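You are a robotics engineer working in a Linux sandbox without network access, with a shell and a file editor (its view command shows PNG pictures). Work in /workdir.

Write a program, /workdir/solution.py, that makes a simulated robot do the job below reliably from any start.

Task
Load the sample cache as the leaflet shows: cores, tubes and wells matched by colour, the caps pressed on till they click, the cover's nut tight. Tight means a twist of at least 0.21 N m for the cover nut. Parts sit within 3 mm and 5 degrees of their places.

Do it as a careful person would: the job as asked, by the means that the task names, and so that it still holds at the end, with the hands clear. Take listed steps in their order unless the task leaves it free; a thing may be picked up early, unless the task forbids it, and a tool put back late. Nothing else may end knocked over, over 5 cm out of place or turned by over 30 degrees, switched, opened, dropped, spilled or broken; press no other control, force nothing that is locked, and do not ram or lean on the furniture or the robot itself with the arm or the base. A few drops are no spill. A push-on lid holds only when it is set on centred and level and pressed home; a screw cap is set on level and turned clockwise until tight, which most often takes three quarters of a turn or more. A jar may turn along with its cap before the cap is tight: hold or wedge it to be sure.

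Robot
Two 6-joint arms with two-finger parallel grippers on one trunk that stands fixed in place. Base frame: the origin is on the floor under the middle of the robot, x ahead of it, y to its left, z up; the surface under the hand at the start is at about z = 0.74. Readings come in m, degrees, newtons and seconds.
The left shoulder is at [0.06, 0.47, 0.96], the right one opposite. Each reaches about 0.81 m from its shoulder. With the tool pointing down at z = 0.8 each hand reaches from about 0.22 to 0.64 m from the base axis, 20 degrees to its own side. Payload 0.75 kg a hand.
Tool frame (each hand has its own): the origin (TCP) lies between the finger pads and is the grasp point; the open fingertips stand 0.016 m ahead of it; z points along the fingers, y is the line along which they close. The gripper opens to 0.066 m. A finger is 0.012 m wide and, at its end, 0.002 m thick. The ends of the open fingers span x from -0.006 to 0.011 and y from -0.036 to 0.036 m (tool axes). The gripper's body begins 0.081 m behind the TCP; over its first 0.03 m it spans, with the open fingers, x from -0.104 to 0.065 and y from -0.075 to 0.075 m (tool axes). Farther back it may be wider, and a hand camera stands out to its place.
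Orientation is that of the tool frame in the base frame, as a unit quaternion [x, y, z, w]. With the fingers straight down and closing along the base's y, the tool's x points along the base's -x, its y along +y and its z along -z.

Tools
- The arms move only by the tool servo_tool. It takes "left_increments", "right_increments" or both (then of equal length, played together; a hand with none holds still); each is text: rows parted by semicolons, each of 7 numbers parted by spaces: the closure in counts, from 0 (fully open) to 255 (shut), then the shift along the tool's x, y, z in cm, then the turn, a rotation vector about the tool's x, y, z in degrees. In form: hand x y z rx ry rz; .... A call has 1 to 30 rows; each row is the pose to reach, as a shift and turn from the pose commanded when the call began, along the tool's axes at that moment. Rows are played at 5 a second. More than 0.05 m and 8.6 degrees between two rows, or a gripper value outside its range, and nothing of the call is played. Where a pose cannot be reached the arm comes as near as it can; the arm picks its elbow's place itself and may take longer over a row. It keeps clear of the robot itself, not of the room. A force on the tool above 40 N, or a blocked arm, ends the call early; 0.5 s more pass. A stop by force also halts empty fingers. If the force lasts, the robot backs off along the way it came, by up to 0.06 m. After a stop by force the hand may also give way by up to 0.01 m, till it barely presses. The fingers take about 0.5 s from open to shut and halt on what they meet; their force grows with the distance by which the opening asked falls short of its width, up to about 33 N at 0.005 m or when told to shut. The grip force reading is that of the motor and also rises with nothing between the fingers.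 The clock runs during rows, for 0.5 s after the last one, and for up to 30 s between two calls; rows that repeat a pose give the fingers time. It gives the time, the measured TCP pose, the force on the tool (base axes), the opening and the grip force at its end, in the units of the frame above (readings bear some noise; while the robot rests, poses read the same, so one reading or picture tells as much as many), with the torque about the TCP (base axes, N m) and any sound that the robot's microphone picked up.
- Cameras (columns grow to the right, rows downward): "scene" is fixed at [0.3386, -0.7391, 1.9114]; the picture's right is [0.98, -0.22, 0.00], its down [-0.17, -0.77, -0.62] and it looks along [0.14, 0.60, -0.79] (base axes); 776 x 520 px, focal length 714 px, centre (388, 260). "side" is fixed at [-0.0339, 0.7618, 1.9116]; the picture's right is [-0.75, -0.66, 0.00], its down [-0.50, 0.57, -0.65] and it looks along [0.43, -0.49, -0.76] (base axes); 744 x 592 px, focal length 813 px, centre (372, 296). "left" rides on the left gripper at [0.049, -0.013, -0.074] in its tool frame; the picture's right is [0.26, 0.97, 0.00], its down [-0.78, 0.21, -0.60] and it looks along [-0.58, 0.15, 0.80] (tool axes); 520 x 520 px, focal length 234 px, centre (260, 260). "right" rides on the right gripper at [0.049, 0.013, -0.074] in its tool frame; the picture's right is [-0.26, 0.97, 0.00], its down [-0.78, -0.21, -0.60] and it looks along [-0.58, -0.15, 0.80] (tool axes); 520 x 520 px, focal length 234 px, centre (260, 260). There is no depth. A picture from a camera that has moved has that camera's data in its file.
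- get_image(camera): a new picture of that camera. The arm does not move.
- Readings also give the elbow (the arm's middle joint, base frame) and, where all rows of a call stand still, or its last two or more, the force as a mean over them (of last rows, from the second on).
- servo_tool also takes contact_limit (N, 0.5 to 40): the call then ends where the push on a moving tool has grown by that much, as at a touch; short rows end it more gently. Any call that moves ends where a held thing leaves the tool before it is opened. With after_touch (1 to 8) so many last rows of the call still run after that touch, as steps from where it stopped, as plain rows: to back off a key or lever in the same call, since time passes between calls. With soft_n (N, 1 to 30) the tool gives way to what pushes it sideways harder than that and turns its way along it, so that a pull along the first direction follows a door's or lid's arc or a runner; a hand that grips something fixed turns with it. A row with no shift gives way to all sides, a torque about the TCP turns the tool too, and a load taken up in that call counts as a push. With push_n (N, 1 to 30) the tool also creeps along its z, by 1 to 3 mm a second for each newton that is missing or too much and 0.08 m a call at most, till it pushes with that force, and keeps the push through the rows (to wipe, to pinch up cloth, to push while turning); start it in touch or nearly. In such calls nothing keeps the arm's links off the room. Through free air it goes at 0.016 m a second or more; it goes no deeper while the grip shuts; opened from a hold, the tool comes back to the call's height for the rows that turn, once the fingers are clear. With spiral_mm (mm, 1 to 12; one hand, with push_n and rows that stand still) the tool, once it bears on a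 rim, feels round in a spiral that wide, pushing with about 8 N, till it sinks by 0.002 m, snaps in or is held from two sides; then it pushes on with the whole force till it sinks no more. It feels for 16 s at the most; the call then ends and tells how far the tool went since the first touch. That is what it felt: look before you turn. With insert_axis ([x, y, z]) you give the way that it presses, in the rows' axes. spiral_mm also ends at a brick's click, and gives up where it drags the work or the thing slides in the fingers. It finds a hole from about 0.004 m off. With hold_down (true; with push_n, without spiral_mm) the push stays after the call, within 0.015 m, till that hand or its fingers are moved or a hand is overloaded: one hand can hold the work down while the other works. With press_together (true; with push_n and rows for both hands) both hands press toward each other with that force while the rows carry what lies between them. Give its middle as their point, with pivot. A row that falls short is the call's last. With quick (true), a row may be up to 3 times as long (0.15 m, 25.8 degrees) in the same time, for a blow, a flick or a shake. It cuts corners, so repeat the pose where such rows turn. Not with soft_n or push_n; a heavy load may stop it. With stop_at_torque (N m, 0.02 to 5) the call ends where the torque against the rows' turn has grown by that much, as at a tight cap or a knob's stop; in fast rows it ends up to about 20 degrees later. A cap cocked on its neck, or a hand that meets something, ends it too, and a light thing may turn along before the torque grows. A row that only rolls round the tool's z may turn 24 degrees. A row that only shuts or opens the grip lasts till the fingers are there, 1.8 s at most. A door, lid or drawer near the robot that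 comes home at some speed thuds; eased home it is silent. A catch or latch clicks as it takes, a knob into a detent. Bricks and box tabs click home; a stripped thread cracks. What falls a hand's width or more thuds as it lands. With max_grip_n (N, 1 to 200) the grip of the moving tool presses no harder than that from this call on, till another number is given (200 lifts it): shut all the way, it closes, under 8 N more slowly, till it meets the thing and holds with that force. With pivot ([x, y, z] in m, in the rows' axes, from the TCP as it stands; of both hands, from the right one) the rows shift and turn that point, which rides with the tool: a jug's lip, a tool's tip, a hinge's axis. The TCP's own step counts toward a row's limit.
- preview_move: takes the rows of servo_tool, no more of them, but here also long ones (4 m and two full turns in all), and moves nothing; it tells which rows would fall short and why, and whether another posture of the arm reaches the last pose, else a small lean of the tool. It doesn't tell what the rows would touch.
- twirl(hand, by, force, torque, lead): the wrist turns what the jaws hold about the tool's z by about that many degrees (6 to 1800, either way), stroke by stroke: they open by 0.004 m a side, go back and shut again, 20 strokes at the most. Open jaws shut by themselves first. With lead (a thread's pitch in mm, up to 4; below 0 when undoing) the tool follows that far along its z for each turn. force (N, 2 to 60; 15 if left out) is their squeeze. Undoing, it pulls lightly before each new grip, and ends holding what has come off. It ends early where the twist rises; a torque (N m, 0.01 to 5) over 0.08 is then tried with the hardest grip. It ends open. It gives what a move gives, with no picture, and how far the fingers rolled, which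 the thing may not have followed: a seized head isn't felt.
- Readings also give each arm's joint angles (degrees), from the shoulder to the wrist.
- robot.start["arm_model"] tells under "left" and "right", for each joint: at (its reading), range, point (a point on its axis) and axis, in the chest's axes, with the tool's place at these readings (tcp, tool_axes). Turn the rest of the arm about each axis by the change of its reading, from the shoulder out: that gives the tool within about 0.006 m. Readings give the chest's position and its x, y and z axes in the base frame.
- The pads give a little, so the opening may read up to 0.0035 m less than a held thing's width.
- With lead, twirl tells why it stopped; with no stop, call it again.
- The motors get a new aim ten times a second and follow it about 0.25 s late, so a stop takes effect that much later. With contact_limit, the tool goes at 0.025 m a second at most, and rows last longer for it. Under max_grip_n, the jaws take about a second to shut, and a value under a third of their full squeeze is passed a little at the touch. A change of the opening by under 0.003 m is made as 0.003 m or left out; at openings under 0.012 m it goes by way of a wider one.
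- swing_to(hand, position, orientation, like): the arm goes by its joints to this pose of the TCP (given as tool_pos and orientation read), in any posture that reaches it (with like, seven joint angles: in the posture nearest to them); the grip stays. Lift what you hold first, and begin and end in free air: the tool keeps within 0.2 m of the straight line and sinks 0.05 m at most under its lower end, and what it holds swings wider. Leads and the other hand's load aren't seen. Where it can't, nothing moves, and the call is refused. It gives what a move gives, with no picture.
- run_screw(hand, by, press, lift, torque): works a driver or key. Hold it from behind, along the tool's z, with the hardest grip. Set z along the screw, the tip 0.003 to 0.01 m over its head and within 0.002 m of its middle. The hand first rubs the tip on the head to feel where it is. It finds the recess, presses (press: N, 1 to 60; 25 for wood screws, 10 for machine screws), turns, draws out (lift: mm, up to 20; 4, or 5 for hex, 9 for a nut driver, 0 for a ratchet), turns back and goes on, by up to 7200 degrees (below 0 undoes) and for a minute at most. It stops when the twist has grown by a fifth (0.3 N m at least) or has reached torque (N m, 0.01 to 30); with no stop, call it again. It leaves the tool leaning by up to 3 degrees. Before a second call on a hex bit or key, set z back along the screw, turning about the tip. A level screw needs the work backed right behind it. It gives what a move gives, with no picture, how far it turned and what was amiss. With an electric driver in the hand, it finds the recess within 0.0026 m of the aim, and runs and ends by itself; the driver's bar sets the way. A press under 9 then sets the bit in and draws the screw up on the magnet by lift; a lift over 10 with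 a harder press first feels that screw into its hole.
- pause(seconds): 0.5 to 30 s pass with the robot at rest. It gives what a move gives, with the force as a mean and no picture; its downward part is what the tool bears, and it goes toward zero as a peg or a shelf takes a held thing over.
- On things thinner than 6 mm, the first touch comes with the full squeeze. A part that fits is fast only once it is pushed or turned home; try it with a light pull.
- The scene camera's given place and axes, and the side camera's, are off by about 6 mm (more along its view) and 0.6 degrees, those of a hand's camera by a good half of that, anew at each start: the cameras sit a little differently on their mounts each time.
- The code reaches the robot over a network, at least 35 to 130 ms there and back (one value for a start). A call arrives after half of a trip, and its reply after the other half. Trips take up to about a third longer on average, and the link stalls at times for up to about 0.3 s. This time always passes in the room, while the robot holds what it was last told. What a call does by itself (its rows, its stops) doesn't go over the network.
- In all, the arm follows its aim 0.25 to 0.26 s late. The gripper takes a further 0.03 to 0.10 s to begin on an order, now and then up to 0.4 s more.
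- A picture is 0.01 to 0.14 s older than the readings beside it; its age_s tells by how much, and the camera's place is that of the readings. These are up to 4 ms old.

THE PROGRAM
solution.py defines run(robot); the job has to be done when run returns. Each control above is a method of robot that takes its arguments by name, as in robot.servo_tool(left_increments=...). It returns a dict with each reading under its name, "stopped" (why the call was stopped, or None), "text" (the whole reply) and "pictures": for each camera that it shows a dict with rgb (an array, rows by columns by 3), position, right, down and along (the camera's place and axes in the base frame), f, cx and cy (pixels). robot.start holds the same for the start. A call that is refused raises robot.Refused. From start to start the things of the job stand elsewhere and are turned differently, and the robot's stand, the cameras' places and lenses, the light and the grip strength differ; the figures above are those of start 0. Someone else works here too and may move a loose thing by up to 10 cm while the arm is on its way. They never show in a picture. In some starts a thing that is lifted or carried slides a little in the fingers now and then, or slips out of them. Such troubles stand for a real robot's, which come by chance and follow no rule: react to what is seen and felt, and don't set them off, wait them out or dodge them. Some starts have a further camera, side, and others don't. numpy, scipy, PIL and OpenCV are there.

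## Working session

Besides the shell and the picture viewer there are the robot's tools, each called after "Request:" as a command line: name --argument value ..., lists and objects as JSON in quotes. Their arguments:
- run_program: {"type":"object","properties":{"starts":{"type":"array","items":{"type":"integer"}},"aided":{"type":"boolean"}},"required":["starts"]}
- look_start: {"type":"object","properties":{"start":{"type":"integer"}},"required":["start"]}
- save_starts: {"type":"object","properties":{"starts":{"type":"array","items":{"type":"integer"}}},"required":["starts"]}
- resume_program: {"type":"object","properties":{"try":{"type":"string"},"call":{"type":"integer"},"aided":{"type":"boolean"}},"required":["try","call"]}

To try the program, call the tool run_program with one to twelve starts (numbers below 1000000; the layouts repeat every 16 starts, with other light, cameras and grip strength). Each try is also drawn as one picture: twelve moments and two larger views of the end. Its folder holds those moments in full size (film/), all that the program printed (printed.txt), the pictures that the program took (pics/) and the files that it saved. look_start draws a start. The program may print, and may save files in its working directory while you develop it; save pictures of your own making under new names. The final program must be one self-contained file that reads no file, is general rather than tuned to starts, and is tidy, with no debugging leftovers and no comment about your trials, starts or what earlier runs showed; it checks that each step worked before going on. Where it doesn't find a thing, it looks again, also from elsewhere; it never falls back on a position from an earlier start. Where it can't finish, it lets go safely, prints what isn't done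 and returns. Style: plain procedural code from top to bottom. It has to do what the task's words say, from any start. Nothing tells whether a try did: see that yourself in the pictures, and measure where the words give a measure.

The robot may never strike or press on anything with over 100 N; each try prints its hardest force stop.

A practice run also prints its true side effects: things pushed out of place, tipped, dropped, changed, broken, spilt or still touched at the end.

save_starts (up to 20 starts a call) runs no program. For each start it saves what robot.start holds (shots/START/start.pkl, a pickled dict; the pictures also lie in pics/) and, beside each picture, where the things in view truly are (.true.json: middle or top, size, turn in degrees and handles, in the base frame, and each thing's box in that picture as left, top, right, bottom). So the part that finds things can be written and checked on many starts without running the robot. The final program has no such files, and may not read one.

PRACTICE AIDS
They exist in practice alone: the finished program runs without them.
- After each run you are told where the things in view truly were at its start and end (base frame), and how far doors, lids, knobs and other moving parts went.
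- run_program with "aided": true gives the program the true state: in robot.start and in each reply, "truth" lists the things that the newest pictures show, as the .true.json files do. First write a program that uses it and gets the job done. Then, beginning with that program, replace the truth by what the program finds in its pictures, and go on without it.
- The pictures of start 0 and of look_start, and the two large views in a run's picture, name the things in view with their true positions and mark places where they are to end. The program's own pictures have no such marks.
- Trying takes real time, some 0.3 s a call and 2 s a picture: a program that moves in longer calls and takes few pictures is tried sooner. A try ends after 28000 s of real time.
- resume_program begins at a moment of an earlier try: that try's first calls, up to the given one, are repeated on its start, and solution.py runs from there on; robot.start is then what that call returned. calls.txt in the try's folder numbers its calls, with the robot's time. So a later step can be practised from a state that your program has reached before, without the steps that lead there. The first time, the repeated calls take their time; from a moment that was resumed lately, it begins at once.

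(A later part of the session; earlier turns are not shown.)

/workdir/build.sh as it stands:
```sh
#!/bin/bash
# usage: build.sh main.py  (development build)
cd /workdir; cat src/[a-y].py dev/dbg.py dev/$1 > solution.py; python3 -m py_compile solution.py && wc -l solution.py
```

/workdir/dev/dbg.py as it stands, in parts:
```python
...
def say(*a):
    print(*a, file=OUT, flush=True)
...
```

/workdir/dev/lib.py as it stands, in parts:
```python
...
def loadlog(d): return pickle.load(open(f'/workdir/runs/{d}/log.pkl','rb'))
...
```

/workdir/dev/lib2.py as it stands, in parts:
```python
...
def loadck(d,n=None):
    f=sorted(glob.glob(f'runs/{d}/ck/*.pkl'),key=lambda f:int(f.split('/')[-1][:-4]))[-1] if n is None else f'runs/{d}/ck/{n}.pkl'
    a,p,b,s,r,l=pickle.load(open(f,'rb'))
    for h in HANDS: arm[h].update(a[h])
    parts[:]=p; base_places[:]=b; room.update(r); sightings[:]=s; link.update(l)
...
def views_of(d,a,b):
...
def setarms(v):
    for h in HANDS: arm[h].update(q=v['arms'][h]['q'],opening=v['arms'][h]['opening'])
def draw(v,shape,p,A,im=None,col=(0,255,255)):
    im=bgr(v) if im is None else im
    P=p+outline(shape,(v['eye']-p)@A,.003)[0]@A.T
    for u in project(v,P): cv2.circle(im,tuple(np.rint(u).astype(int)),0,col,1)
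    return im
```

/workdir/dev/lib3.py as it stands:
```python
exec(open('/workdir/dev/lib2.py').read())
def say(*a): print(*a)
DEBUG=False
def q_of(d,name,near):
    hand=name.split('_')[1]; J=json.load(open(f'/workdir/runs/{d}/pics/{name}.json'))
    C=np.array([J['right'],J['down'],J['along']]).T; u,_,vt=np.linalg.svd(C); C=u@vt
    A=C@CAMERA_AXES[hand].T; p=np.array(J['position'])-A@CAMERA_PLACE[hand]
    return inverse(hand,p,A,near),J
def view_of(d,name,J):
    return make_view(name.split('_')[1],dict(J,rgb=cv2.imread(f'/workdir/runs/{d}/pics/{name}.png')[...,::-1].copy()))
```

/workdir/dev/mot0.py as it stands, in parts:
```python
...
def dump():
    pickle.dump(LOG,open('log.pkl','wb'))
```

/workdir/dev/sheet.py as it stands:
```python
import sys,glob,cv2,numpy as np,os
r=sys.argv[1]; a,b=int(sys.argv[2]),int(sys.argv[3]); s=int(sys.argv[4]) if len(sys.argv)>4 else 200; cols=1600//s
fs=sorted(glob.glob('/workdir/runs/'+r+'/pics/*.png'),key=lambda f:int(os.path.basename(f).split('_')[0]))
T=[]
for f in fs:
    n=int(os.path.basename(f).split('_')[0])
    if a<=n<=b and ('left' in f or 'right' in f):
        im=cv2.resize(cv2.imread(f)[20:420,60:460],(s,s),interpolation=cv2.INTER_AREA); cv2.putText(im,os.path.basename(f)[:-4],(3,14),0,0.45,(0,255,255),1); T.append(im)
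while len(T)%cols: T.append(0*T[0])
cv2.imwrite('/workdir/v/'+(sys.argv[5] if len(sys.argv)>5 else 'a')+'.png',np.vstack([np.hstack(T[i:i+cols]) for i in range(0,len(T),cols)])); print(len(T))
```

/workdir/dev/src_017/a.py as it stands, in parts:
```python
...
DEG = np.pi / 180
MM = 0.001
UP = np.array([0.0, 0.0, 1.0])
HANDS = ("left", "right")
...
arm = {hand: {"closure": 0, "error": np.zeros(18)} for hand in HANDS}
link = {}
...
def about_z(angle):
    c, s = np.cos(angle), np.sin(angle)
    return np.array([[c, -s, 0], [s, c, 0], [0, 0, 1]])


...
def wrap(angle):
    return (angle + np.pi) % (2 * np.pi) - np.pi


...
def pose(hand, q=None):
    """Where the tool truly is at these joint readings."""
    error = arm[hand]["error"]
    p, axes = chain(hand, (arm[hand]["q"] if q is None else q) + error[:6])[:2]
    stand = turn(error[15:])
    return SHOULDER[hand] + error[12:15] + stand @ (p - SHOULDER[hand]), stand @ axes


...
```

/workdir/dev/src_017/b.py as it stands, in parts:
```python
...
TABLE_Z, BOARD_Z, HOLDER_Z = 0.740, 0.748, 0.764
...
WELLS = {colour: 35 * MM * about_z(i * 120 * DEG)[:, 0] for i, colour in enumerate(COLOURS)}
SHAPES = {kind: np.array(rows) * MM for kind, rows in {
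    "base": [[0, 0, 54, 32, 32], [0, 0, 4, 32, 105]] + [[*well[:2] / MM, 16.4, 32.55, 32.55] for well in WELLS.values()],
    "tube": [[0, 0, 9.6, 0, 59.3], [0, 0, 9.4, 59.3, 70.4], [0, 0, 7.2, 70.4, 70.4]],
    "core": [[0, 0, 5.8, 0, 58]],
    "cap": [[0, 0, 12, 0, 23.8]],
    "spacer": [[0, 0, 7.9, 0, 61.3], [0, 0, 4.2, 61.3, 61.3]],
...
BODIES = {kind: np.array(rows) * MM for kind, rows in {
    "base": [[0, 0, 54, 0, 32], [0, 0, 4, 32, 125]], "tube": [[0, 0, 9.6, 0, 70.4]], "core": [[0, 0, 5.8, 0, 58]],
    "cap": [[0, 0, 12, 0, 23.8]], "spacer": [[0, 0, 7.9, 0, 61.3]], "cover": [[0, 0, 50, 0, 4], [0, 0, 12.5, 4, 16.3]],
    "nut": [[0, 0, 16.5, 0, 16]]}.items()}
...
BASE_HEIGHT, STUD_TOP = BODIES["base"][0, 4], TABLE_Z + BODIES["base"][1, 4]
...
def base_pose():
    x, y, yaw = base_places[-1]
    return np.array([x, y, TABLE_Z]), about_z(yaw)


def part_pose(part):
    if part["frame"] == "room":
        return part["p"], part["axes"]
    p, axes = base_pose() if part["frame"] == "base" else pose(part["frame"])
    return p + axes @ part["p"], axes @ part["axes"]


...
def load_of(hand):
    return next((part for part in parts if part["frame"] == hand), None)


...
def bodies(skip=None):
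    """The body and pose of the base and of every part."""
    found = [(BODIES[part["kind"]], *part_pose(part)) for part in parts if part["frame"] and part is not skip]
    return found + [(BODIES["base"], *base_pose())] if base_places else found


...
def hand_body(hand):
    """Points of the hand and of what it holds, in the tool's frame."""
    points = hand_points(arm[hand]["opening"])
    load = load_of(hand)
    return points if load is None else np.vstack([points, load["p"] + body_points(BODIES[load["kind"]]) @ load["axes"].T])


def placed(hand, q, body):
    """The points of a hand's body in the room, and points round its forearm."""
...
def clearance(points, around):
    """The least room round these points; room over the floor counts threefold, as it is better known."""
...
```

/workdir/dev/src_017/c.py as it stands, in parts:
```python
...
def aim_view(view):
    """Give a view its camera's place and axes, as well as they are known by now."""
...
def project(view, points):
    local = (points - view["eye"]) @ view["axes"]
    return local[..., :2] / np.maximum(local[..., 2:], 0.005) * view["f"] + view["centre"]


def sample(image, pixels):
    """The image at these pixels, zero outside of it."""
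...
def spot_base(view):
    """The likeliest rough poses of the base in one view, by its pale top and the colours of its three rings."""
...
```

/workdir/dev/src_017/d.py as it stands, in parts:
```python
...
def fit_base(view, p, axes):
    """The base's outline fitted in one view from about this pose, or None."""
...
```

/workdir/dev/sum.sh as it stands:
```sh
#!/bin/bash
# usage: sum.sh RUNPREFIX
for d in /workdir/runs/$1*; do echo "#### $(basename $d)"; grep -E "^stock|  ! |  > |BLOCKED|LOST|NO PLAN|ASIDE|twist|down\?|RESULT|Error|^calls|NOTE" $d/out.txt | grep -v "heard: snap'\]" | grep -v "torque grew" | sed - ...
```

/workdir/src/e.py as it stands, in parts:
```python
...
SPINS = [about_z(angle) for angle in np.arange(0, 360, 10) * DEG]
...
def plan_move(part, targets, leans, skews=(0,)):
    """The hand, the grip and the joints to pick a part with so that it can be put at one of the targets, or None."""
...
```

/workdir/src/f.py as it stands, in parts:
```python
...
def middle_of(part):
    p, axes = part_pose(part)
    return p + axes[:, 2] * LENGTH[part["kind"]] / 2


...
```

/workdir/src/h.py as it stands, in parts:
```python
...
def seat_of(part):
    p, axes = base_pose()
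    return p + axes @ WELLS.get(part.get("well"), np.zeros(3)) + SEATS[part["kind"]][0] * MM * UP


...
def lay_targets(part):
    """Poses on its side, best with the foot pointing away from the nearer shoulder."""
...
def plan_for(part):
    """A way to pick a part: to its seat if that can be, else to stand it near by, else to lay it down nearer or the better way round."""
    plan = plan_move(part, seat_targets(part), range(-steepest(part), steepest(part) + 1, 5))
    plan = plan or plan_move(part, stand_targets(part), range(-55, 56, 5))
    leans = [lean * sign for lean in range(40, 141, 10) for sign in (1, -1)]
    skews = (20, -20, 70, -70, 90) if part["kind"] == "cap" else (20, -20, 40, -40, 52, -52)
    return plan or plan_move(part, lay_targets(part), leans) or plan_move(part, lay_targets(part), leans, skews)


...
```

```bash
cd /workdir; python3 - <<'E'
s=open('src/h.py').read()
s=s.replace('''"""A way to pick a part: to its seat if that can be, else to stand it near by, else to lay it down nearer or the better way round."""''','''"""A way to pick a part: to its seat if that can be, else to stand it near by, else to lay it where it is handier."""''')
open('src/h.py','w').write(s)
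E
cp dev/m4.py dev/m7.py; cat >> dev/m7.py <<'E'

_plan_for=plan_for
def plan_for(part):
    if abs(part['axes'][2,2])<.15 and part['kind'] in ('cap','tube','spacer') and part.get('forced',0)<2:
        if 'skew' not in part:
            k=link['k'+part['kind']]=link.get('k'+part['kind'],-1)+1
            part['skew']=((70,90) if part['kind']=='cap' else (52,40))[k%2]
        if 'was' not in part or np.linalg.norm(part['was']-middle_of(part))<.02:
            part['was']=middle_of(part); part['forced']=part.get('forced',0)+1
            plan=plan_move(part,lay_targets(part),[l*s for l in (40,50,60,120,130,140) for s in (1,-1)],(part['skew'],-part['skew']))
            say('  NOTE forced skew',part['kind'],part['skew'],plan is not None)
            if plan: return plan
    return _plan_for(part)
E
./build.sh m7.py
```

```text
1878 solution.py
```

Request:
run_program --starts '[822,828]' --aided true

```text
start 822: the program ran to its end; ended at 1104 s after 838 calls; force stops 0; side effects: none; picture: runs/024_start822/film.png
truly, at the start (base frame, m): cache base middle [0.598, 0.048, 0.803], turned -81.0 degrees; black tube middle [0.658, 0.31, 0.75], turned 91.0 degrees; black basalt core middle [0.521, 0.228, 0.777], turned 90.0 degrees; red tube middle [0.587, 0.228, 0.783], turned 90.0 degrees; red sandstone core middle [0.521, 0.173, 0.777], turned 90.0 degrees; green tube middle [0.638, 0.217, 0.775], turned 60.0 degrees; green olivine core middle [0.521, 0.283, 0.777], turned 90.0 degrees; brass spacer middle [0.548, -0.051, 0.778], turned 8.0 degrees; cache cover middle [0.603, -0.22, 0.756], turned 10.0 degrees; seal cap middle [0.465, -0.019, 0.752], turned 13.0 degrees; seal cap middle [0.511, -0.109, 0.76], turned -150.0 degrees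; seal cap middle [0.448, -0.192, 0.752], turned 105.0 degrees; cover nut middle [0.508, -0.247, 0.756], turned 94.0 degrees; core holder middle [0.554, 0.228, 0.752], turned -90.0 degrees; blue t-shirt middle [0.54, 0.46, 0.769], its own corners (two of the hem, then the upper outer ends) [[0.642, 0.412, 0.742], [0.543, 0.524, 0.741], [0.543, 0.503, 0.76], [0.576, 0.381, 0.741]], the middle of its top edge [0.472, 0.483, 0.745], 21% lying open; cap board middle [0.566, -0.152, 0.753], turned -86.0 degrees
truly, at the end (base frame, m): cache base middle [0.296, -0.006, 0.803], turned -68.0 degrees; black tube middle [0.329, 0.007, 0.783], turned -64.0 degrees; black basalt core middle [0.329, 0.007, 0.799], turned -3.0 degrees; red tube middle [0.269, 0.015, 0.783], turned 41.0 degrees; red sandstone core middle [0.269, 0.015, 0.799], turned 50.0 degrees; green tube middle [0.291, -0.041, 0.783], turned -6.0 degrees; green olivine core middle [0.291, -0.041, 0.799], turned 42.0 degrees; brass spacer middle [0.296, -0.006, 0.802], turned 77.0 degrees; cache cover middle [0.296, -0.006, 0.841], turned 44.0 degrees; seal cap middle [0.291, -0.041, 0.82], turned 57.0 degrees; seal cap middle [0.269, 0.015, 0.82], turned -176.0 degrees; seal cap middle [0.329, 0.007, 0.82], turned -65.0 degrees; cover nut middle [0.296, -0.006, 0.858], turned 57.0 degrees; blue t-shirt middle [0.526, -0.427, 0.768], its own corners (two of the hem, then the upper outer ends) [[0.548, -0.345, 0.742], [0.625, -0.51, 0.749], [0.502, -0.484, 0.741], [0.509, -0.4, 0.741]], the middle of its top edge [0.506, -0.492, 0.743], 20% lying open; blue t-shirt middle [0.54, 0.46, 0.769], its own corners (two of the hem, then the upper outer ends) [[0.642, 0.412, 0.742], [0.543, 0.524, 0.741], [0.543,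 0.503, 0.76], [0.576, 0.381, 0.741]], the middle of its top edge [0.472, 0.483, 0.745], 21% lying open; core holder middle [0.553, 0.228, 0.752], turned -90.0 degrees
RESULT 0.37

start 828: the program ran to its end; ended at 1209 s after 886 calls; force stops 11, the hardest at 49 N; side effects: none; picture: runs/024_start828/film.png
truly, at the start (base frame, m): cache base middle [0.508, 0.096, 0.803], turned -86.0 degrees; black tube middle [0.659, 0.335, 0.75], turned 84.0 degrees; black basalt core middle [0.518, 0.283, 0.777], turned 84.0 degrees; red tube middle [0.584, 0.276, 0.783], turned 84.0 degrees; red sandstone core middle [0.513, 0.228, 0.777], turned 84.0 degrees; green tube middle [0.666, 0.271, 0.75], turned 94.0 degrees; green olivine core middle [0.524, 0.337, 0.777], turned 84.0 degrees; brass spacer middle [0.593, -0.068, 0.778], turned -32.0 degrees; cache cover middle [0.665, -0.179, 0.756], turned 89.0 degrees; seal cap middle [0.544, -0.036, 0.76], turned 62.0 degrees; seal cap middle [0.453, -0.062, 0.752], turned -53.0 degrees; seal cap middle [0.545, -0.114, 0.76], turned 162.0 degrees; cover nut middle [0.54, -0.218, 0.756], turned -60.0 degrees; core holder middle [0.551, 0.279, 0.752], turned -96.0 degrees; blue t-shirt middle [0.526, -0.377, 0.768], its own corners (two of the hem, then the upper outer ends) [[0.548, -0.295, 0.742], [0.625, -0.46, 0.749], [0.503, -0.434, 0.741], [0.509, -0.35, 0.741]], the middle of its top edge [0.506, -0.442, 0.743], 20% lying open
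truly, at the end (base frame, m): cache base middle [0.308, 0.006, 0.803], turned -89.0 degrees; black tube middle [0.406, 0.189, 0.75], turned -93.0 degrees; black basalt core middle [0.518, 0.283, 0.777], turned 84.0 degrees; red tube middle [0.29, 0.036, 0.783], turned 52.0 degrees; red sandstone core middle [0.512, 0.228, 0.777], turned 84.0 degrees; green tube middle [0.343, 0.007, 0.783], turned -93.0 degrees; green olivine core middle [0.523, 0.337, 0.777], turned 84.0 degrees; brass spacer middle [0.593, -0.068, 0.778], turned -32.0 degrees; cache cover middle [0.665, -0.179, 0.756], turned 89.0 degrees; seal cap middle [0.544, -0.036, 0.76], turned 62.0 degrees; seal cap middle [0.453, -0.062, 0.752], turned -53.0 degrees; seal cap middle [0.545, -0.114, 0.76], turned 162.0 degrees; cover nut middle [0.54, -0.218, 0.756], turned -60.0 degrees; blue t-shirt middle [0.526, -0.377, 0.768], its own corners (two of the hem, then the upper outer ends) [[0.548, -0.295, 0.742], [0.625, -0.46, 0.749], [0.503, -0.434, 0.741], [0.509, -0.35, 0.741]], the middle of its top edge [0.506, -0.442, 0.743], 20% lying open; core holder middle [0.55, 0.279, 0.752], turned -96.0 degrees; blue t-shirt middle [0.539, 0.511, 0.769], its own corners (two of the hem, then the upper outer ends) [[0.641, 0.463, 0.742], [0.543, 0.574, 0.741], [0.543, 0.553, 0.76], [0.576, 0.431, 0.741]], the middle of its top edge [0.472, 0.533, 0.745], 21% lying open
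RESULT False
```

```bash
cd /workdir; dev/sum.sh 024_start822 120 | grep -v "^stock\|twist"; grep -A9 "forced skew" runs/024_start822/out.txt | grep "shut\|held\|forced" | cut -c1-150; echo; sed -n '/== tube black/,$p' runs/024_start828/out.txt | grep -v "^    off\|^stock" | cut -c1-200 | head -64
```

```text
#### 024_start822
  NOTE forced skew tube 52 False
  NOTE base unseen from above 303
  NOTE forced skew cap 70 True
  NOTE forced skew cap 90 True
  down? [(0.64, (0.1)), (0.62, (0.1)), (0.21, (6.0)), (0.14, (8.4))]
RESULT 0.37 []
calls 835 real 1657
rtube: l b| gtube: l b| btube: l btube: l b| rcore: l b| bcore: l b| gcore: l b| Ncap: r b| Ncap: l Ncap: Ncap: l Ncap: l b| Ncap: N Ncap: r Ncap: r b| Nspacer: r b| Ncover: r b| Nnut: r b| 7 
  NOTE forced skew tube 52 False
  shut 0.0184
  held 5 0.62 187 0.84 0.83 [-1.28  0.18 -1.06] [-0.13  1.43 -0.19]
  NOTE forced skew cap 70 True
  shut 0.0229
  held 0 0.97 45 1.11 1.11 [-4.29 -0.37 -0.47] [ 0.06 -0.01  0.13]
  NOTE forced skew cap 90 True
  shut 0.0228

== tube black room call 287
  NOTE forced skew tube 40 False
  plan left [-14.5   58.56  53.78   6.21  48.43  -7.95] lean 110 score 3.6
  refit 0.62 [(0.57, 0.79, array([-0.22, -0.04,  2.09]), array([ 0.99, -0.11, -0.07])), (0.16, 0.16, array([ 23.42,  -2.41, -11.86]), array([-0.  , -0.02,  1.  ]))]
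  shut 0.0187
== tube black left call 302
  put down [394.29 182.07 749.6 ] [-0.97  0.23 -0.  ] [-40.89  39.56  93.49  -6.89  63.69 160.03]
  held 0 0.64 181 0.95 0.95 [0.48 0.01 1.87] [-0.14 -0.6  -0.4 ]
== tube black room call 311
  plan left [-62.11  32.75 134.66 -54.86 -43.62  15.12] lean 40 score 3.6
  refit 0.74 [(0.61, 0.76, array([ 1.3 ,  0.93, -1.18]), array([-0.97,  0.24, -0.01])), (0.59, 0.75, array([ 1.08,  0.89, -1.08]), array([-0.97,  0.25, -0.01]))]
  shut 0.0187
== tube black left call 325
  NOTE base unseen from above 330
  base right 2 [ 0.17 -0.34 -0.03]
    line up right [ 0.   -0.12  0.19]
  held 1 0.64 142 0.8 0.77 [ 2.07  0.82 -6.13] [-0.47 -0.92 -0.35]
   truth [-0.  -1.5 -0.4] tilt 2 z [0.817, 0.888] base [0.308, 0.007] -89.0
  ! 342 servo_tool stopped in row 13 (left hand): the force on the tool passed its limit at 44 N (the readings are from after the stop); the commanded pose is now the measured one
   in [  6.12 -17.3   43.34] [-1.7, 1.9, 2.8]
   BLOCKED
== tube black left call 343
  NOTE base unseen from above 348
  base left 2 [0.05 0.69 0.58]
    line up left [-0.02  0.12 -0.33]
    line up right [-0.33  0.25  0.05]
  held 1 0.55 159 0.65 0.57 [ 1.35  0.95 -4.51] [-0.51 -3.44 -0.41]
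   truth [ 0.7 -1.2  5. ] tilt 2 z [0.818, 0.888] base [0.308, 0.007] -89.0
  ! 360 servo_tool stopped in row 12 (left hand): the force on the tool passed its limit at 44 N (the readings are from after the stop); the commanded pose is now the measured one
   in [  8.69 -17.08  47.58] [-0.7, 2.5, 4.3]
   BLOCKED
== tube black left call 361
  NOTE base unseen from above 366
  base right 2 [ 0.21 -0.28 -0.07]
    line up right [ 0.01 -0.12  0.29]
  held 1 0.54 184 0.7 0.67 [ 1.37 -0.6  -2.87] [ 0.37 -1.81  0.36]
   truth [ 0.5 -0.2  2. ] tilt 3 z [0.817, 0.888] base [0.308, 0.006] -89.0
  ! 378 servo_tool stopped in row 12 (left hand): the force on the tool passed its limit at 43 N (the readings are from after the stop); the commanded pose is now the measured one
   in [  6.83 -16.64  50.29] [-0.7, 1.6, 3.8]
   BLOCKED
== tube black left call 379
  NOTE base unseen from above 384
  base right 2 [ 0.75  0.35 -0.23]
    line up right [ 0.01 -0.12  0.26]
  held 1 0.57 198 0.77 0.64 [ 1.24 -0.49 -2.77] [ 0.44 -1.68  0.48]
   truth [ 0.5 -0.3 -0.3] tilt 2 z [0.817, 0.888] base [0.308, 0.006] -89.0
  ! 396 servo_tool stopped in row 14 (left hand): the force on the tool passed its limit at 49 N (the readings are from after the stop); the commanded pose is now the measured one
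   in [  8.31 -16.69  53.06] [-1.4, 1.9, 3.4]
   BLOCKED
== tube black left call 397
  NOTE base unseen from above 402
  base right 2 [-0.11  0.57 -0.07]
    line up right [-0.   -0.16  0.23]
  held 0 0.53 197 0.74 0.74 [-0.88  0.41  0.4 ] [-0.34 -0.89 -0.38]
   truth [ 0.4 -0.6  0.7] tilt 2 z [0.817, 0.888] base [0.308, 0.006] -89.0
  ! 411 servo_tool stopped in row 10 (left hand): the force on the tool passed its limit at 45 N (the readings are from after the stop); the commanded pose is now the measured one
  ! 412 servo_tool stopped in row 11 (left hand): the force on the tool passed its limit at 48 N (the readings are from after the stop); the commanded pose is now the measured one
   in [  7.53 -17.4   52.03] [-1.5, 2.2, 4.1]
   BLOCKED
== tube black left call 413
  NOTE base unseen from above 418
  base right 2 [-0.21  0.11  0.  ]
    line up right [-0.   -0.03 -0.08]
  held 1 0.57 220 0.86 0.85 [ 0.19  0.09 -1.83] [-0.1  -3.68 -0.11]
```

```bash
cd /workdir; export OMP_NUM_THREADS=1 OPENBLAS_NUM_THREADS=1; cat > dev/t62.py <<'E'
exec(open('/workdir/dev/lib3.py').read())
d='024_start828'; loadck(d,343); part=load_of('left'); print(part['p']*1000,part['axes'][:,2],seat_of(part))
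for n,name,kw,r,st in loadlog(d)[0]:
    if 325<=n<=343 and name!='get_image' and ('left_increments' in kw or kw.get('hand')=='left'):
        q=st['left']['q']; p,A=pose('left',q); print(n,name,len(kw.get('left_increments','').split(';')),q/DEG,p*1000,A[:,2],A[2,1].round(2),r['left_wrist_force'],bool(r['stopped']),'clear',round(clearance(placed('left',q,hand_body('left')[:-48]),(bodies(part),None))*1000))
        if n in (342,): print(kw, r['text'][:300])
E
python3 dev/t62.py; sed -n '/== tube black left call 325/,/call 343/p' runs/024_start828/out.txt | grep off; python3 dev/sheet.py 024_start828 $(ls runs/024_start828/pics | sed 's/_.*//' | sort -nu | awk '{a[NR]=$1} END{print a[1], a[1]}') >/dev/null 2>&1; ls runs/024_start828/film
```

```text
[-22.8    0.82  39.72] [ 0.65 -0.01 -0.76] [0.29 0.04 0.75]
325 servo_tool 6 [-61.64  32.79 135.18 -52.73 -44.33  14.22] [345.53 195.19 760.3 ] [ 0.75 -0.18 -0.64] 0.0 [1.6, 0.6, -2.6] False clear 11
326 servo_tool 12 [-61.6   26.17 136.62 -57.94 -41.45  21.06] [345.11 196.28 789.61] [ 0.75 -0.18 -0.64] 0.0 [0.1, 0.4, -1.1] False clear 99
327 servo_tool 30 [-61.47   2.29 135.06 -91.7  -35.55  62.9 ] [345.41 195.98 909.46] [ 0.75 -0.18 -0.64] 0.0 [-4.4, 4.8, -0.9] False clear 458
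328 servo_tool 1 [-47.39  28.72  80.74 -37.93  75.96 -72.94] [292.96  41.77 941.16] [-0.49 -0.41 -0.77] -0.0 [0.7, -0.9, -0.1] False clear 559
329 servo_tool 3 [-47.35  28.82  80.6  -38.03  76.15 -73.17] [292.97  41.67 941.3 ] [-0.49 -0.41 -0.77] 0.0 [-1.4, 1.3, -0.6] False clear 560
334 servo_tool 9 [-47.35  29.96  81.47 -38.2   74.63 -71.85] [293.81  41.34 927.18] [-0.49 -0.41 -0.77] 0.0 [-1.4, 2.0, 20.3] False clear 517
339 servo_tool 11 [-47.08  36.15  85.08 -43.49  65.75 -62.84] [298.45  31.37 863.01] [-0.48 -0.46 -0.75] -0.04 [-2.1, 1.5, 22.4] False clear 4
340 servo_tool 10 [-46.97  36.84  86.72 -46.28  63.04 -60.53] [298.56  28.15 852.98] [-0.47 -0.5  -0.73] -0.06 [-0.9, 1.9, 25.0] False clear 0
341 servo_tool 10 [-46.95  37.01  86.48 -46.42  63.11 -60.49] [299.09  27.26 853.  ] [-0.47 -0.5  -0.73] -0.06 [-1.0, 0.6, 24.4] False clear -1
342 servo_tool 14 [-47.02  37.01  86.36 -46.23  63.14 -60.71] [299.06  27.07 853.08] [-0.47 -0.5  -0.73] -0.06 [-1.7, 1.9, 2.8] True clear -1
{'left_increments': '255 1.4808 -1.0361 -1.2906 2.4604 1.5996 -0.1477;255 1.2404 -0.8914 -1.0404 2.2486 1.4374 -0.2859;255 1.0000 -0.7469 -0.7902 2.0371 1.2753 -0.4242;255 0.7597 -0.6023 -0.5400 1.8257 1.1133 -0.5624;255 0.5195 -0.4579 -0.2898 1.6145 0.9514 -0.7008;255 0.2793 -0.3135 -0.0397 1.4035 0.7896 -0.8391;255 0.1273 -0.1498 0.2774 1.1123 0.6370 -0.8757;255 -0.1130 -0.0056 0.5274 0.9017 0.4751 -1.0140;255 -0.3533 0.1385 0.7773 0.6913 0.3133 -1.1523;255 -0.5936 0.2825 1.0272 0.4811 0.1515 -1.2907;255 -0.8338 0.4265 1.2771 0.2711 -0.0102 -1.4292;255 -1.0740 0.5704 1.5269 0.0612 -0.1718 -1.5677;255 -1.0740 0.5704 1.5269 0.0612 -0.1718 -1.5677;255 -0.6032 0.0925 0.7931 0.9790 -0.0225 -1.1783'} time: 453.5
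left_tool_pos: [0.2976, 0.0261, 0.8457]
left_orientation: [-0.312, 0.883, -0.165, -0.309]
left_wrist_force: [-1.7, 1.9, 2.8]
left_moment: [0.02, -0.05, 0.08]
left_grip_width: 0.0183
left_grip_force: 30.4
left_joint angles: [46.8, 36.9, 0.0, 87.2, 47.6, 62.4, 60.2]
left_elbow: [0.2158, 0.
343 servo_tool 6 [-46.78  36.76  87.26 -47.6   62.4  -60.2 ] [299.37  26.93 853.25] [-0.47 -0.51 -0.72] -0.06 [0.9, -1.8, -0.1] False clear -1
    off [  5.   -12.4   32.51]
    off [  5.52 -13.29  32.53]
    off [  5.49 -13.47  32.61]
00_0s.png
01_33s.png
02_90s.png
03_125s.png
04_179s.png
05_294s.png
06_410s.png
07_630s.png
08_737s.png
09_863s.png
10_1063s.png
11_1209s.png
```

```bash
cd /workdir; export OMP_NUM_THREADS=1 OPENBLAS_NUM_THREADS=1; cat > dev/t63.py <<'E'
exec(open('/workdir/dev/lib3.py').read())
d='024_start828'; loadck(d,343); part=load_of('left')
for n,name,kw,r,st in loadlog(d)[0]:
    if 329<=n<=343:
        for h in HANDS: arm[h].update(q=st[h]['q'],opening=st[h]['opening'])
        P={h:placed(h,arm[h]['q'],hand_body(h)) for h in HANDS}; dd,i=cKDTree(P['right']).query(P['left']); j=dd.argmin()
        print(n,name,list(kw)[0],'R',arm['right']['q']/DEG,pose('right')[0]*1000,r['right_wrist_force'],'L',pose('left')[0]*1000,r['left_wrist_force'],'gap',round(dd[j]*1000),P['left'][j]*1000)
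V=views_of(d,329,338)
cv2.imwrite('v/a.png',np.hstack([cv2.putText(cv2.resize(bgr(v),(400,400)),'%d %s'%(v['n'],v['hand']),(5,20),0,.6,(0,255,255)) for v in V]))
E
python3 dev/t63.py
```

```text
329 servo_tool left_increments R [ 25.29 -18.93 121.09   0.42  76.95  -3.29] [ 287.2  -362.67 1000.05] [0.8, 0.1, 0.0] L [292.97  41.67 941.3 ] [-1.4, 1.3, -0.6] gap 297 [ 310.89    9.39 1034.28]Traceback (most recent call last):
  File "/workdir/dev/t63.py", line 7, in <module>
    print(n,name,list(kw)[0],'R',arm['right']['q']/DEG,pose('right')[0]*1000,r['right_wrist_force'],'L',pose('left')[0]*1000,r['left_wrist_force'],'gap',round(dd[j]*1000),P['left'][j]*1000)
                                                                             ~^^^^^^^^^^^^^^^^^^^^^
KeyError: 'right_wrist_force'
```

View /workdir/v/a.png

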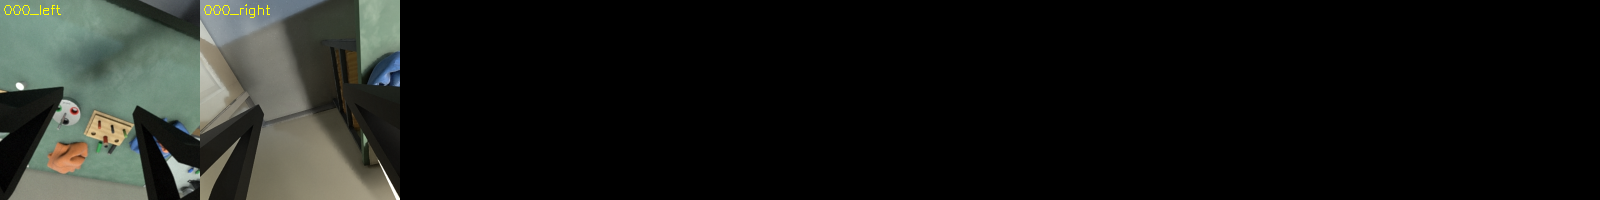

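View /workdir/runs/024_start828/film/07_630s.png

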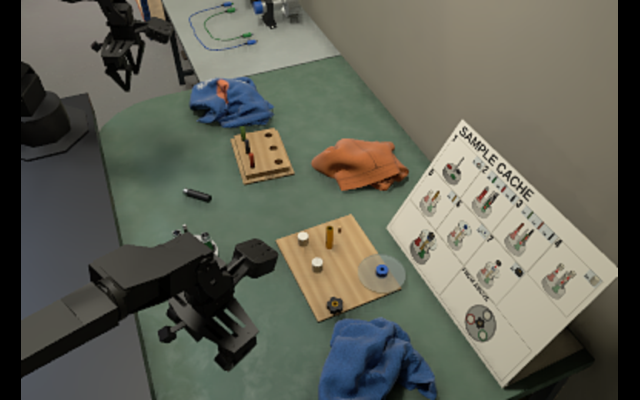

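```bash
cd /workdir; export OMP_NUM_THREADS=1 OPENBLAS_NUM_THREADS=1; sed -i "s/r\['right_wrist_force'\]/r.get('right_wrist_force')/; s/r\['left_wrist_force'\]/r.get('left_wrist_force')/" dev/t63.py; python3 dev/t63.py
```

```text
329 servo_tool left_increments R [ 25.29 -18.93 121.09   0.42  76.95  -3.29] [ 287.2  -362.67 1000.05] [0.8, 0.1, 0.0] L [292.97  41.67 941.3 ] [-1.4, 1.3, -0.6] gap 297 [ 310.89    9.39 1034.28]
330 get_image camera R [ 25.29 -18.93 121.09   0.42  76.95  -3.29] [ 287.2  -362.67 1000.05] None L [294.13  41.33 926.78] None gap 299 [ 311.94    9.02 1019.78]
331 swing_to hand R [ 25.29 -18.93 121.09   0.42  76.95  -3.29] [ 287.2  -362.67 1000.05] [-1.6, -5.3, -0.4] L [294.13  41.33 926.78] [0.6, -0.5, -0.4] gap 299 [ 311.94    9.02 1019.78]
332 servo_tool right_increments R [73.3  20.13 84.15 -8.22 69.99 57.72] [219.   -30.65 949.88] [-1.5, -0.6, -1.1] L [293.81  41.33 927.08] [0.2, 0.3, -1.6] gap 21 [ 320.14   31.54 1045.45]
333 get_image camera R [73.28 20.19 84.03 -8.33 70.   57.83] [219.7  -30.35 950.08] None L [293.81  41.34 927.18] None gap 21 [ 320.14   31.54 1045.55]
334 servo_tool left_increments R [73.28 20.19 84.03 -8.33 70.   57.83] [219.7  -30.35 950.08] [-0.7, -0.8, -1.6] L [293.81  41.34 927.18] [-1.4, 2.0, 20.3] gap 21 [ 320.14   31.54 1045.55]
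335 swing_to hand R [73.23 20.2  83.96 -8.33 70.06 57.77] [220.1  -30.35 950.38] [4.3, 4.4, -1.3] L [298.26  31.56 862.92] [-2.0, 1.3, 20.1] gap 64 [269.09  59.09 954.57]
336 servo_tool right_increments R [ 47.08  14.59 108.22  40.95  38.93 -78.68] [311.33 -74.94 907.61] [-1.3, -0.9, -1.1] L [298.34  31.47 862.89] [-1.0, 1.8, 20.8] gap 64 [369.16  -4.8  935.1 ]
337 get_image camera R [ 47.03  16.3  109.59  43.49  36.62 -82.02] [311.11 -75.83 890.11] None L [298.45  31.37 863.01] None gap 67 [369.3   -4.95 935.18]
338 get_image camera R [ 47.03  16.3  109.59  43.49  36.62 -82.02] [311.11 -75.83 890.11] None L [298.45  31.37 863.01] None gap 67 [369.3   -4.95 935.18]
339 servo_tool left_increments R [ 47.03  16.3  109.59  43.49  36.62 -82.02] [311.11 -75.83 890.11] [-1.8, -1.6, -0.5] L [298.45  31.37 863.01] [-2.1, 1.5, 22.4] gap 67 [369.3   -4.95 935.18]
340 servo_tool left_increments R [ 47.05  16.28 109.53  43.41  36.66 -81.9 ] [311.12 -75.64 890.51] [-1.9, -1.5, -0.6] L [298.56  28.15 852.98] [-0.9, 1.9, 25.0] gap 66 [370.58  -4.12 925.9 ]
341 servo_tool left_increments R [ 47.05  16.31 109.47  43.43  36.71 -81.99] [311.22 -75.44 890.61] [-1.0, -1.4, -0.9] L [299.09  27.26 853.  ] [-1.0, 0.6, 24.4] gap 65 [371.2   -4.81 925.92]
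342 servo_tool left_increments R [ 47.11  16.28 109.44  43.36  36.71 -81.87] [310.92 -75.14 890.91] [-0.7, -0.6, -1.0] L [299.06  27.07 853.08] [-1.7, 1.9, 2.8] gap 65 [371.08  -5.21 926.  ]
343 servo_tool left_increments R [ 47.07  16.29 109.41  43.51  36.81 -81.99] [310.91 -75.04 891.11] [0.8, 0.2, 1.6] L [299.37  26.93 853.25] [0.9, -1.8, -0.1] gap 67 [372.56  -3.08 925.98]
```

View /workdir/v/a.png

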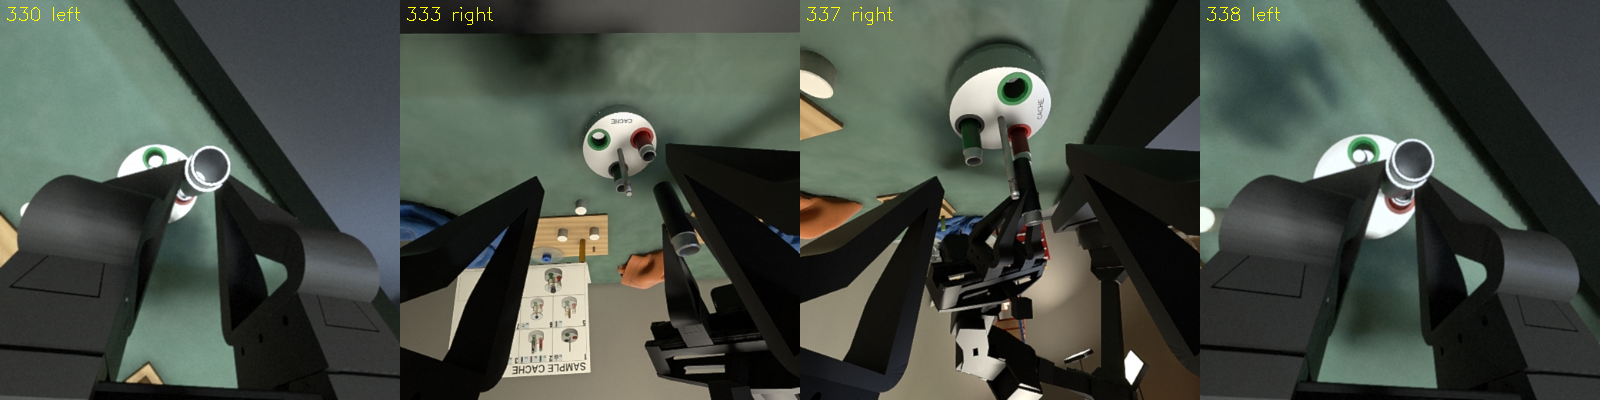

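```bash
cd /workdir; cat src/d.py; sed -n '1,/== tube black/p' runs/024_start828/out.txt | grep -v "^    off\|^stock" | cut -c1-170 | tail -42
```

```text
# ---------------------------------------------------------------- calibration by the base

SIGHT_SPREAD = np.r_[[0.25 * MM] * 3, [0.1 * DEG] * 3]
sightings = []


def sighting_error(sighting):
    """How far a sighting puts the base from its place, and how that changes with the errors and the place."""
    view = aim_view(sighting)
    p, axes = view["eye"] + view["axes"] @ sighting["p"], view["axes"] @ sighting["turn"]
    x, y, yaw = base_places[sighting["place"]]
    _, tool, joint_axes, points = chain(view["hand"], view["q"] + arm[view["hand"]]["error"][:6])
    slope = np.zeros((6, 21))
    slope[:, :6] = np.c_[np.cross(joint_axes, p - points), joint_axes].T
    slope[:3, 6:9] = tool
    slope[:, 9:12] = np.c_[np.cross(tool.T, p - view["eye"]), tool.T].T
    slope[:3, 12:15] = np.eye(3)
    slope[:, 15:18] = np.c_[np.cross(np.eye(3), p - points[0]), np.eye(3)].T
    slope[[0, 1, 5], [18, 19, 20]] = -1
    whiten = sighting["whiten"] @ np.kron(np.eye(2), view["axes"].T)
    return whiten @ np.r_[p - [x, y, TABLE_Z], turn_vector(axes @ about_z(-yaw))], whiten @ slope


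def calibrate():
    """Fit both arms' errors and the base's places to all sightings."""
    size = 36 + 3 * len(base_places)
    prior = np.r_[np.tile(ERROR_SPREAD ** -2, 2), np.full(size - 36, 1e-3)]
    for _ in range(4):
        known = np.r_[arm["left"]["error"], arm["right"]["error"], np.zeros(size - 36)]
        normal, pull = np.diag(prior), -prior * known
        for sighting in sightings:
            error, slope = sighting_error(sighting)
            first, place = 18 * HANDS.index(sighting["hand"]), 36 + 3 * sighting["place"]
            columns = np.r_[first:first + 18, place:place + 3]
            weight = 1 / np.sqrt(1 + error @ error / 20)
            normal[np.ix_(columns, columns)] += weight * slope.T @ slope
            pull[columns] -= weight * slope.T @ error
        step = np.linalg.solve(normal, pull)
        for i, hand in enumerate(HANDS):
            arm[hand]["error"] = arm[hand]["error"] + step[18 * i:18 * i + 18]
        base_places[:] = list(np.array(base_places) + step[36:].reshape(-1, 3))
    link["doubt"] = np.linalg.inv(normal)


def add_sighting(view, fit, moved=False):
    """Learn from one fit of the base; one that does not agree with the others means that the base has moved."""
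    to_camera = np.kron(np.eye(2), view["axes"].T)
    doubt = to_camera @ np.linalg.inv(fit["information"] + np.eye(6)) @ to_camera.T + np.diag(SIGHT_SPREAD ** 2)
    sighting = {"hand": view["hand"], "q": view["q"], "p": (fit["p"] - view["eye"]) @ view["axes"],
                "turn": view["axes"].T @ fit["axes"], "whiten": np.linalg.cholesky(np.linalg.inv(doubt)).T,
                "place": len(base_places) - 1}
    if base_places and not moved:
        error, slope = sighting_error(sighting)
        first = 18 * HANDS.index(view["hand"])
        columns = np.r_[first:first + 18, -3:0]
        moved = error @ np.linalg.solve(np.eye(6) + slope @ link["doubt"][np.ix_(columns, columns)] @ slope.T, error) > 60
    if moved or not base_places:
        base_places.append(np.r_[fit["p"][:2], np.arctan2(fit["axes"][1, 0], fit["axes"][0, 0])])
        sighting["place"] += 1
    sightings.append(sighting)
    calibrate()


def fit_base(view, p, axes):
    """The base's outline fitted in one view from about this pose, or None."""
    blocks = [(BODIES[part["kind"]][-1:], p + axes @ part["p"], axes @ part["axes"]) for part in parts if part["frame"] == "base"]
    blocks += [(BODIES[part["kind"]][-1:], *part_pose(part)) for part in parts if part["frame"] in HANDS]
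    for reaches in ((5, 3, 2, 1.5, 1.5), (9, 6, 4, 3, 2, 1.5, 1.5)):
        fit = fit_edges([view], SHAPES["base"], p, axes, [0.02] * 3 + [0.1] * 3, reaches, blocks)
        if fit["support"] > 0.68 and fit["count"] > 90 and fit["axes"][2, 2] > 0.99:
            return fit
    return None


def see_base(view, moved=False, search=True):
    """Look for the base in a view, first where it was; tells whether it is in there."""
    fit = fit_base(view, *base_pose()) if base_places else None
    if fit is None and search:
        fit = next(filter(None, (fit_base(view, p, axes) for p, axes in spot_base(view))), None)
    if fit:
        add_sighting(view, fit, moved)
    return fit is not None


def line_up(view):
    """Shift a view's camera so that it sees the base's top just where that is known to be."""
    fit = fit_base(aim_view(view), *base_pose())
    if fit:
        say('    line up', view['hand'], (base_pose()[0] + BASE_HEIGHT * UP - fit["p"] - BASE_HEIGHT * fit["axes"][:, 2]) / MM)
        view["eye"] = view["eye"] + base_pose()[0] - fit["p"] + BASE_HEIGHT * (UP - fit["axes"][:, 2])
    return view
  shut 0.0183
== tube red left call 199
  base left 2 [0.38 0.3  0.18]
    line up left [-0.07  0.08  0.73]
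    line up right [0.1  0.32 0.33]
  held 1 0.71 192 0.99 0.98 [0.2  0.38 0.1 ] [ 0.16  0.14 -0.03]
   truth [ 0.1 -0.4 -1.2] tilt 0 z [0.783, 0.853] base [0.308, 0.007] -89.0
   in [-0.18  0.63 -0.58] [0.1, -1.6, -0.5]
   end [ 0.18 -0.15  1.04]
  seated? 0.77 84 [ 0.11 -0.05 -0.53] [0.5, 0.34, 0.42, 0.46, 0.51, 0.52]
   truth [-0.  -1.  -0.2] tilt 0 z [0.748, 0.818] base [0.308, 0.007] -89.0
== tube red base call 217
== tube green room call 217
  NOTE forced skew tube 52 True
  plan left [ -10.72   55.73   66.42  -42.9    37.36 -109.82] lean 108 score -2.3
  refit 0.78 [(0.56, 0.78, array([ 0.41, -0.49, -0.12]), array([1.  , 0.07, 0.02])), (0.62, 0.84, array([ 0.47, -0.28,  2.76]), array([ 1.  ,  0.07, -0.06]))]
  shut 0.0168
== tube green left call 234
  put down [385.73 165.98 749.6 ] [-0.73  0.68  0.  ] [-44.13  50.09  74.12   2.81  84.74   1.24]
  held 1 0.68 120 1.03 1.0 [1.28 1.47 5.79] [ 0.38 -0.18 -0.98]
== tube green room call 243
  plan left [-44.52  34.66 145.7    2.12 -56.78   1.38] lean 35 score 4.0
  refit 0.79 [(0.6, 0.72, array([-0.33, -0.3 ,  0.16]), array([-0.72,  0.69, -0.02])), (0.62, 0.74, array([-0.41, -0.28,  0.14]), array([-0.72,  0.69, -0.01]))]
  shut 0.0187
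== tube green left call 259
  base left 2 [ 0.27 -0.26  0.06]
    line up left [ 0.06  0.02 -0.58]
    line up right [-0.81  0.19  0.57]
  held 0 0.64 148 0.88 0.88 [-0.11  0.88 -0.68] [-0.28  0.05 -0.09]
   truth [ 0.8 -0.4 -0.6] tilt 1 z [0.785, 0.855] base [0.308, 0.007] -89.0
== tube green left call 268
  base left 2 [-0.09 -0.12  1.12]
    line up left [ 0.08 -0.01 -0.06]
    line up right [ 0.4  -0.58  0.42]
  held 0 0.67 155 0.95 0.95 [ 1.01 -0.37 -0.53] [ 0.01  1.78 -0.02]
   truth [ 0.2 -0.7 -1.6] tilt 1 z [0.782, 0.852] base [0.308, 0.007] -89.0
   in [-0.73 -0.21 -0.4 ] [-3.7, 3.4, -1.0]
   end [-0.4  -0.18  1.55]
  seated? 0.75 84 [-0.03  0.03 -0.61] [0.58, 0.24, 0.35, 0.34, 0.26, 0.28]
   truth [ 0.  -0.7 -0.2] tilt 0 z [0.748, 0.818] base [0.308, 0.007] -89.0
== tube green base call 287
== tube black room call 287
```

```bash
cd /workdir; export OMP_NUM_THREADS=1 OPENBLAS_NUM_THREADS=1; cat > dev/t64.py <<'E'
exec(open('/workdir/dev/lib3.py').read())
import os
d='024_start828'; loadck(d,287); print(np.array(base_places)[-10:]/[MM,MM,DEG])
V=views_of(d,259,268); loadck(d,259); ims=[]
for v in V:
    setarms(v); aim_view(v); f=fit_base(v,*base_pose()); S=spot_base(v)
    print(v['n'],v['hand'],f and round(f['support'],2),[(p[:2]*1000,round(np.arctan2(A[1,0],A[0,0])/DEG),(lambda f:f and round(f['support'],2))(fit_base(v,p,A))) for p,A in S])
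    ims.append(cv2.resize(draw(v,SHAPES['base'],*base_pose()),(400,400)))
cv2.imwrite('v/a.png',np.hstack(ims))
for d in sorted(os.listdir('runs')):
    if os.path.exists(f'runs/{d}/ck') and d>='013':
        bp=np.array(loadlog(d)[2]); dy=wrap(np.diff(bp[:,2]))/DEG; dp=np.linalg.norm(np.diff(bp[:,:2],axis=0),axis=1)/MM
        big=[(i,round(a),round(b)) for i,(a,b) in enumerate(zip(dy,dp)) if abs(a)>50 or (i>8 and (abs(a)>5 or b>6))]
        if big: print(d,big)
E
python3 dev/t64.py
```

```text
[[ 504.13   94.93  124.33]
 [ 418.43   72.71  118.3 ]
 [ 302.3     2.6   117.71]
 [ 304.33    5.14  120.91]
 [ 304.22    4.96  120.78]
 [ 304.48    5.27  120.94]
 [ 303.84    5.82 -118.44]
 [ 304.07    5.64 -118.38]
 [ 304.41    5.06 -119.92]
 [ 304.28    4.99 -118.83]]
263 left None [(array([280.,   4.]), -160, None), (array([302.,   8.]), -120, np.float32(0.89)), (array([262., -12.]), 15, None)]
267 right 0.96 [(array([306.,   6.]), 120, np.float32(0.96)), (array([256., -28.]), -115, None), (array([346.,  -2.]), -60, None)]
268 left 0.87 [(array([286.,  -4.]), -170, None), (array([316.,  40.]), -175, None), (array([280.,  20.]), -135, None)]
014_start15 [(27, -7, 3)]
014_start7 [(28, -7, 5)]
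016_start4162 [(27, -15, 4)]
016_start4170 [(27, -20, 8)]
019_start815 [(29, -8, 7)]
022_start820 [(29, -7, 4)]
024_start828 [(5, 121, 1)]
```

View /workdir/v/a.png

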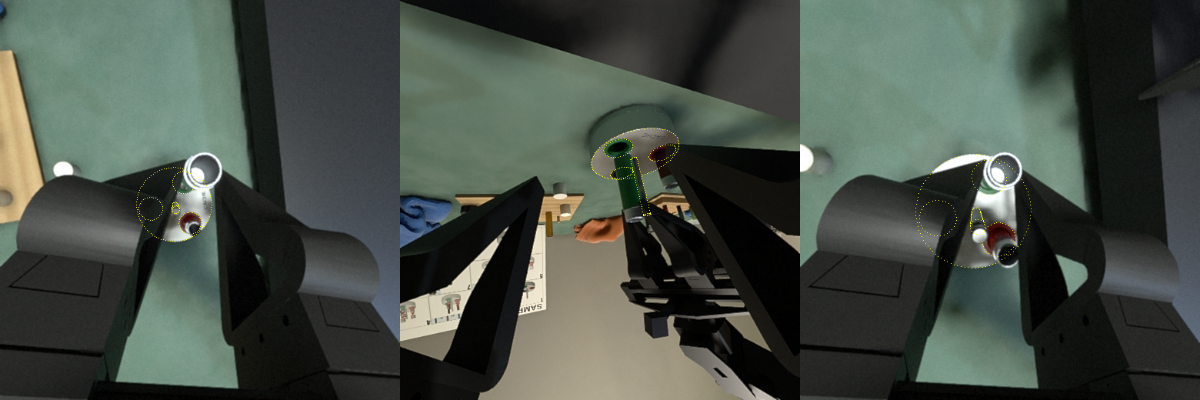

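```bash
cd /workdir; export OMP_NUM_THREADS=1 OPENBLAS_NUM_THREADS=1; cat > dev/t65.py <<'E'
exec(open('/workdir/dev/lib3.py').read())
import os
say=lambda *a:None
out=[]
runs=[d for d in sorted(os.listdir('runs')) if os.path.exists(f'runs/{d}/ck') and d[:3] in ('013','014','016','022','023','024')]
for d in runs:
    cks=sorted(int(f[:-4]) for f in os.listdir(f'runs/{d}/ck')); loadck(d,cks[0]); V=views_of(d,0,10**6); cur=None
    T=open(f'runs/{d}/out.txt').read()
    for v in V:
        k=max([c for c in cks if c<v['n']],default=cks[0])
        if d=='024_start828' and v['n']>268: break
        if k!=cur: loadck(d,k); cur=k; last=list(base_places)
        setarms(v); aim_view(v)
        cands=[last[-1]] if v['n']>cks[0] else [last[0],last[-1]]
        for b in cands:
            p,A=np.r_[b[:2],TABLE_Z],about_z(b[2])
            if np.abs(project(v,p)-v['centre']).max()>330: continue
            f=fit_base(v,p,A)
            if f:
                ring=np.array([[w+r*MM*s[:,0]+BASE_HEIGHT*UP for s in SPINS for r in (12.5,15)] for w in WELLS.values()]); P=f['p']+ring@f['axes'].T; px=project(v,P)
                held=[(BODIES[q['kind']][-1:],*part_pose(q)) for q in parts if q['frame'] in HANDS]
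                out.append(dict(d=d,n=v['n'],ring=ring,P=P,rgb=sample(v['rgb'],px),free=sample(v['free'],px),eye=v['eye'],p=f['p'],axes=f['axes'],held=held,mounted=sum(q['frame']=='base' for q in parts) if v['n']>cks[0] else 0))
                break
    print(d,len(out),end='; ',flush=True)
pickle.dump(out,open('dev/rings.pkl','wb'))
E
time python3 dev/t65.py | tail -c 300
```

```text
tart9 1299; 016_start4162 1384; 016_start4168 1467; 016_start4170 1555; 022_start819 1649; 022_start820 1741; 023_start821 1849; 023_start822 1956; 023_start823 2059; 023_start824 2170; 023_start825 2275; 023_start826 2376; 023_start827 2477; 023_start828 2581; 024_start822 2666; 024_start828 2697; 
real	2m46.111s
user	2m28.843s
sys	0m5.996s
```

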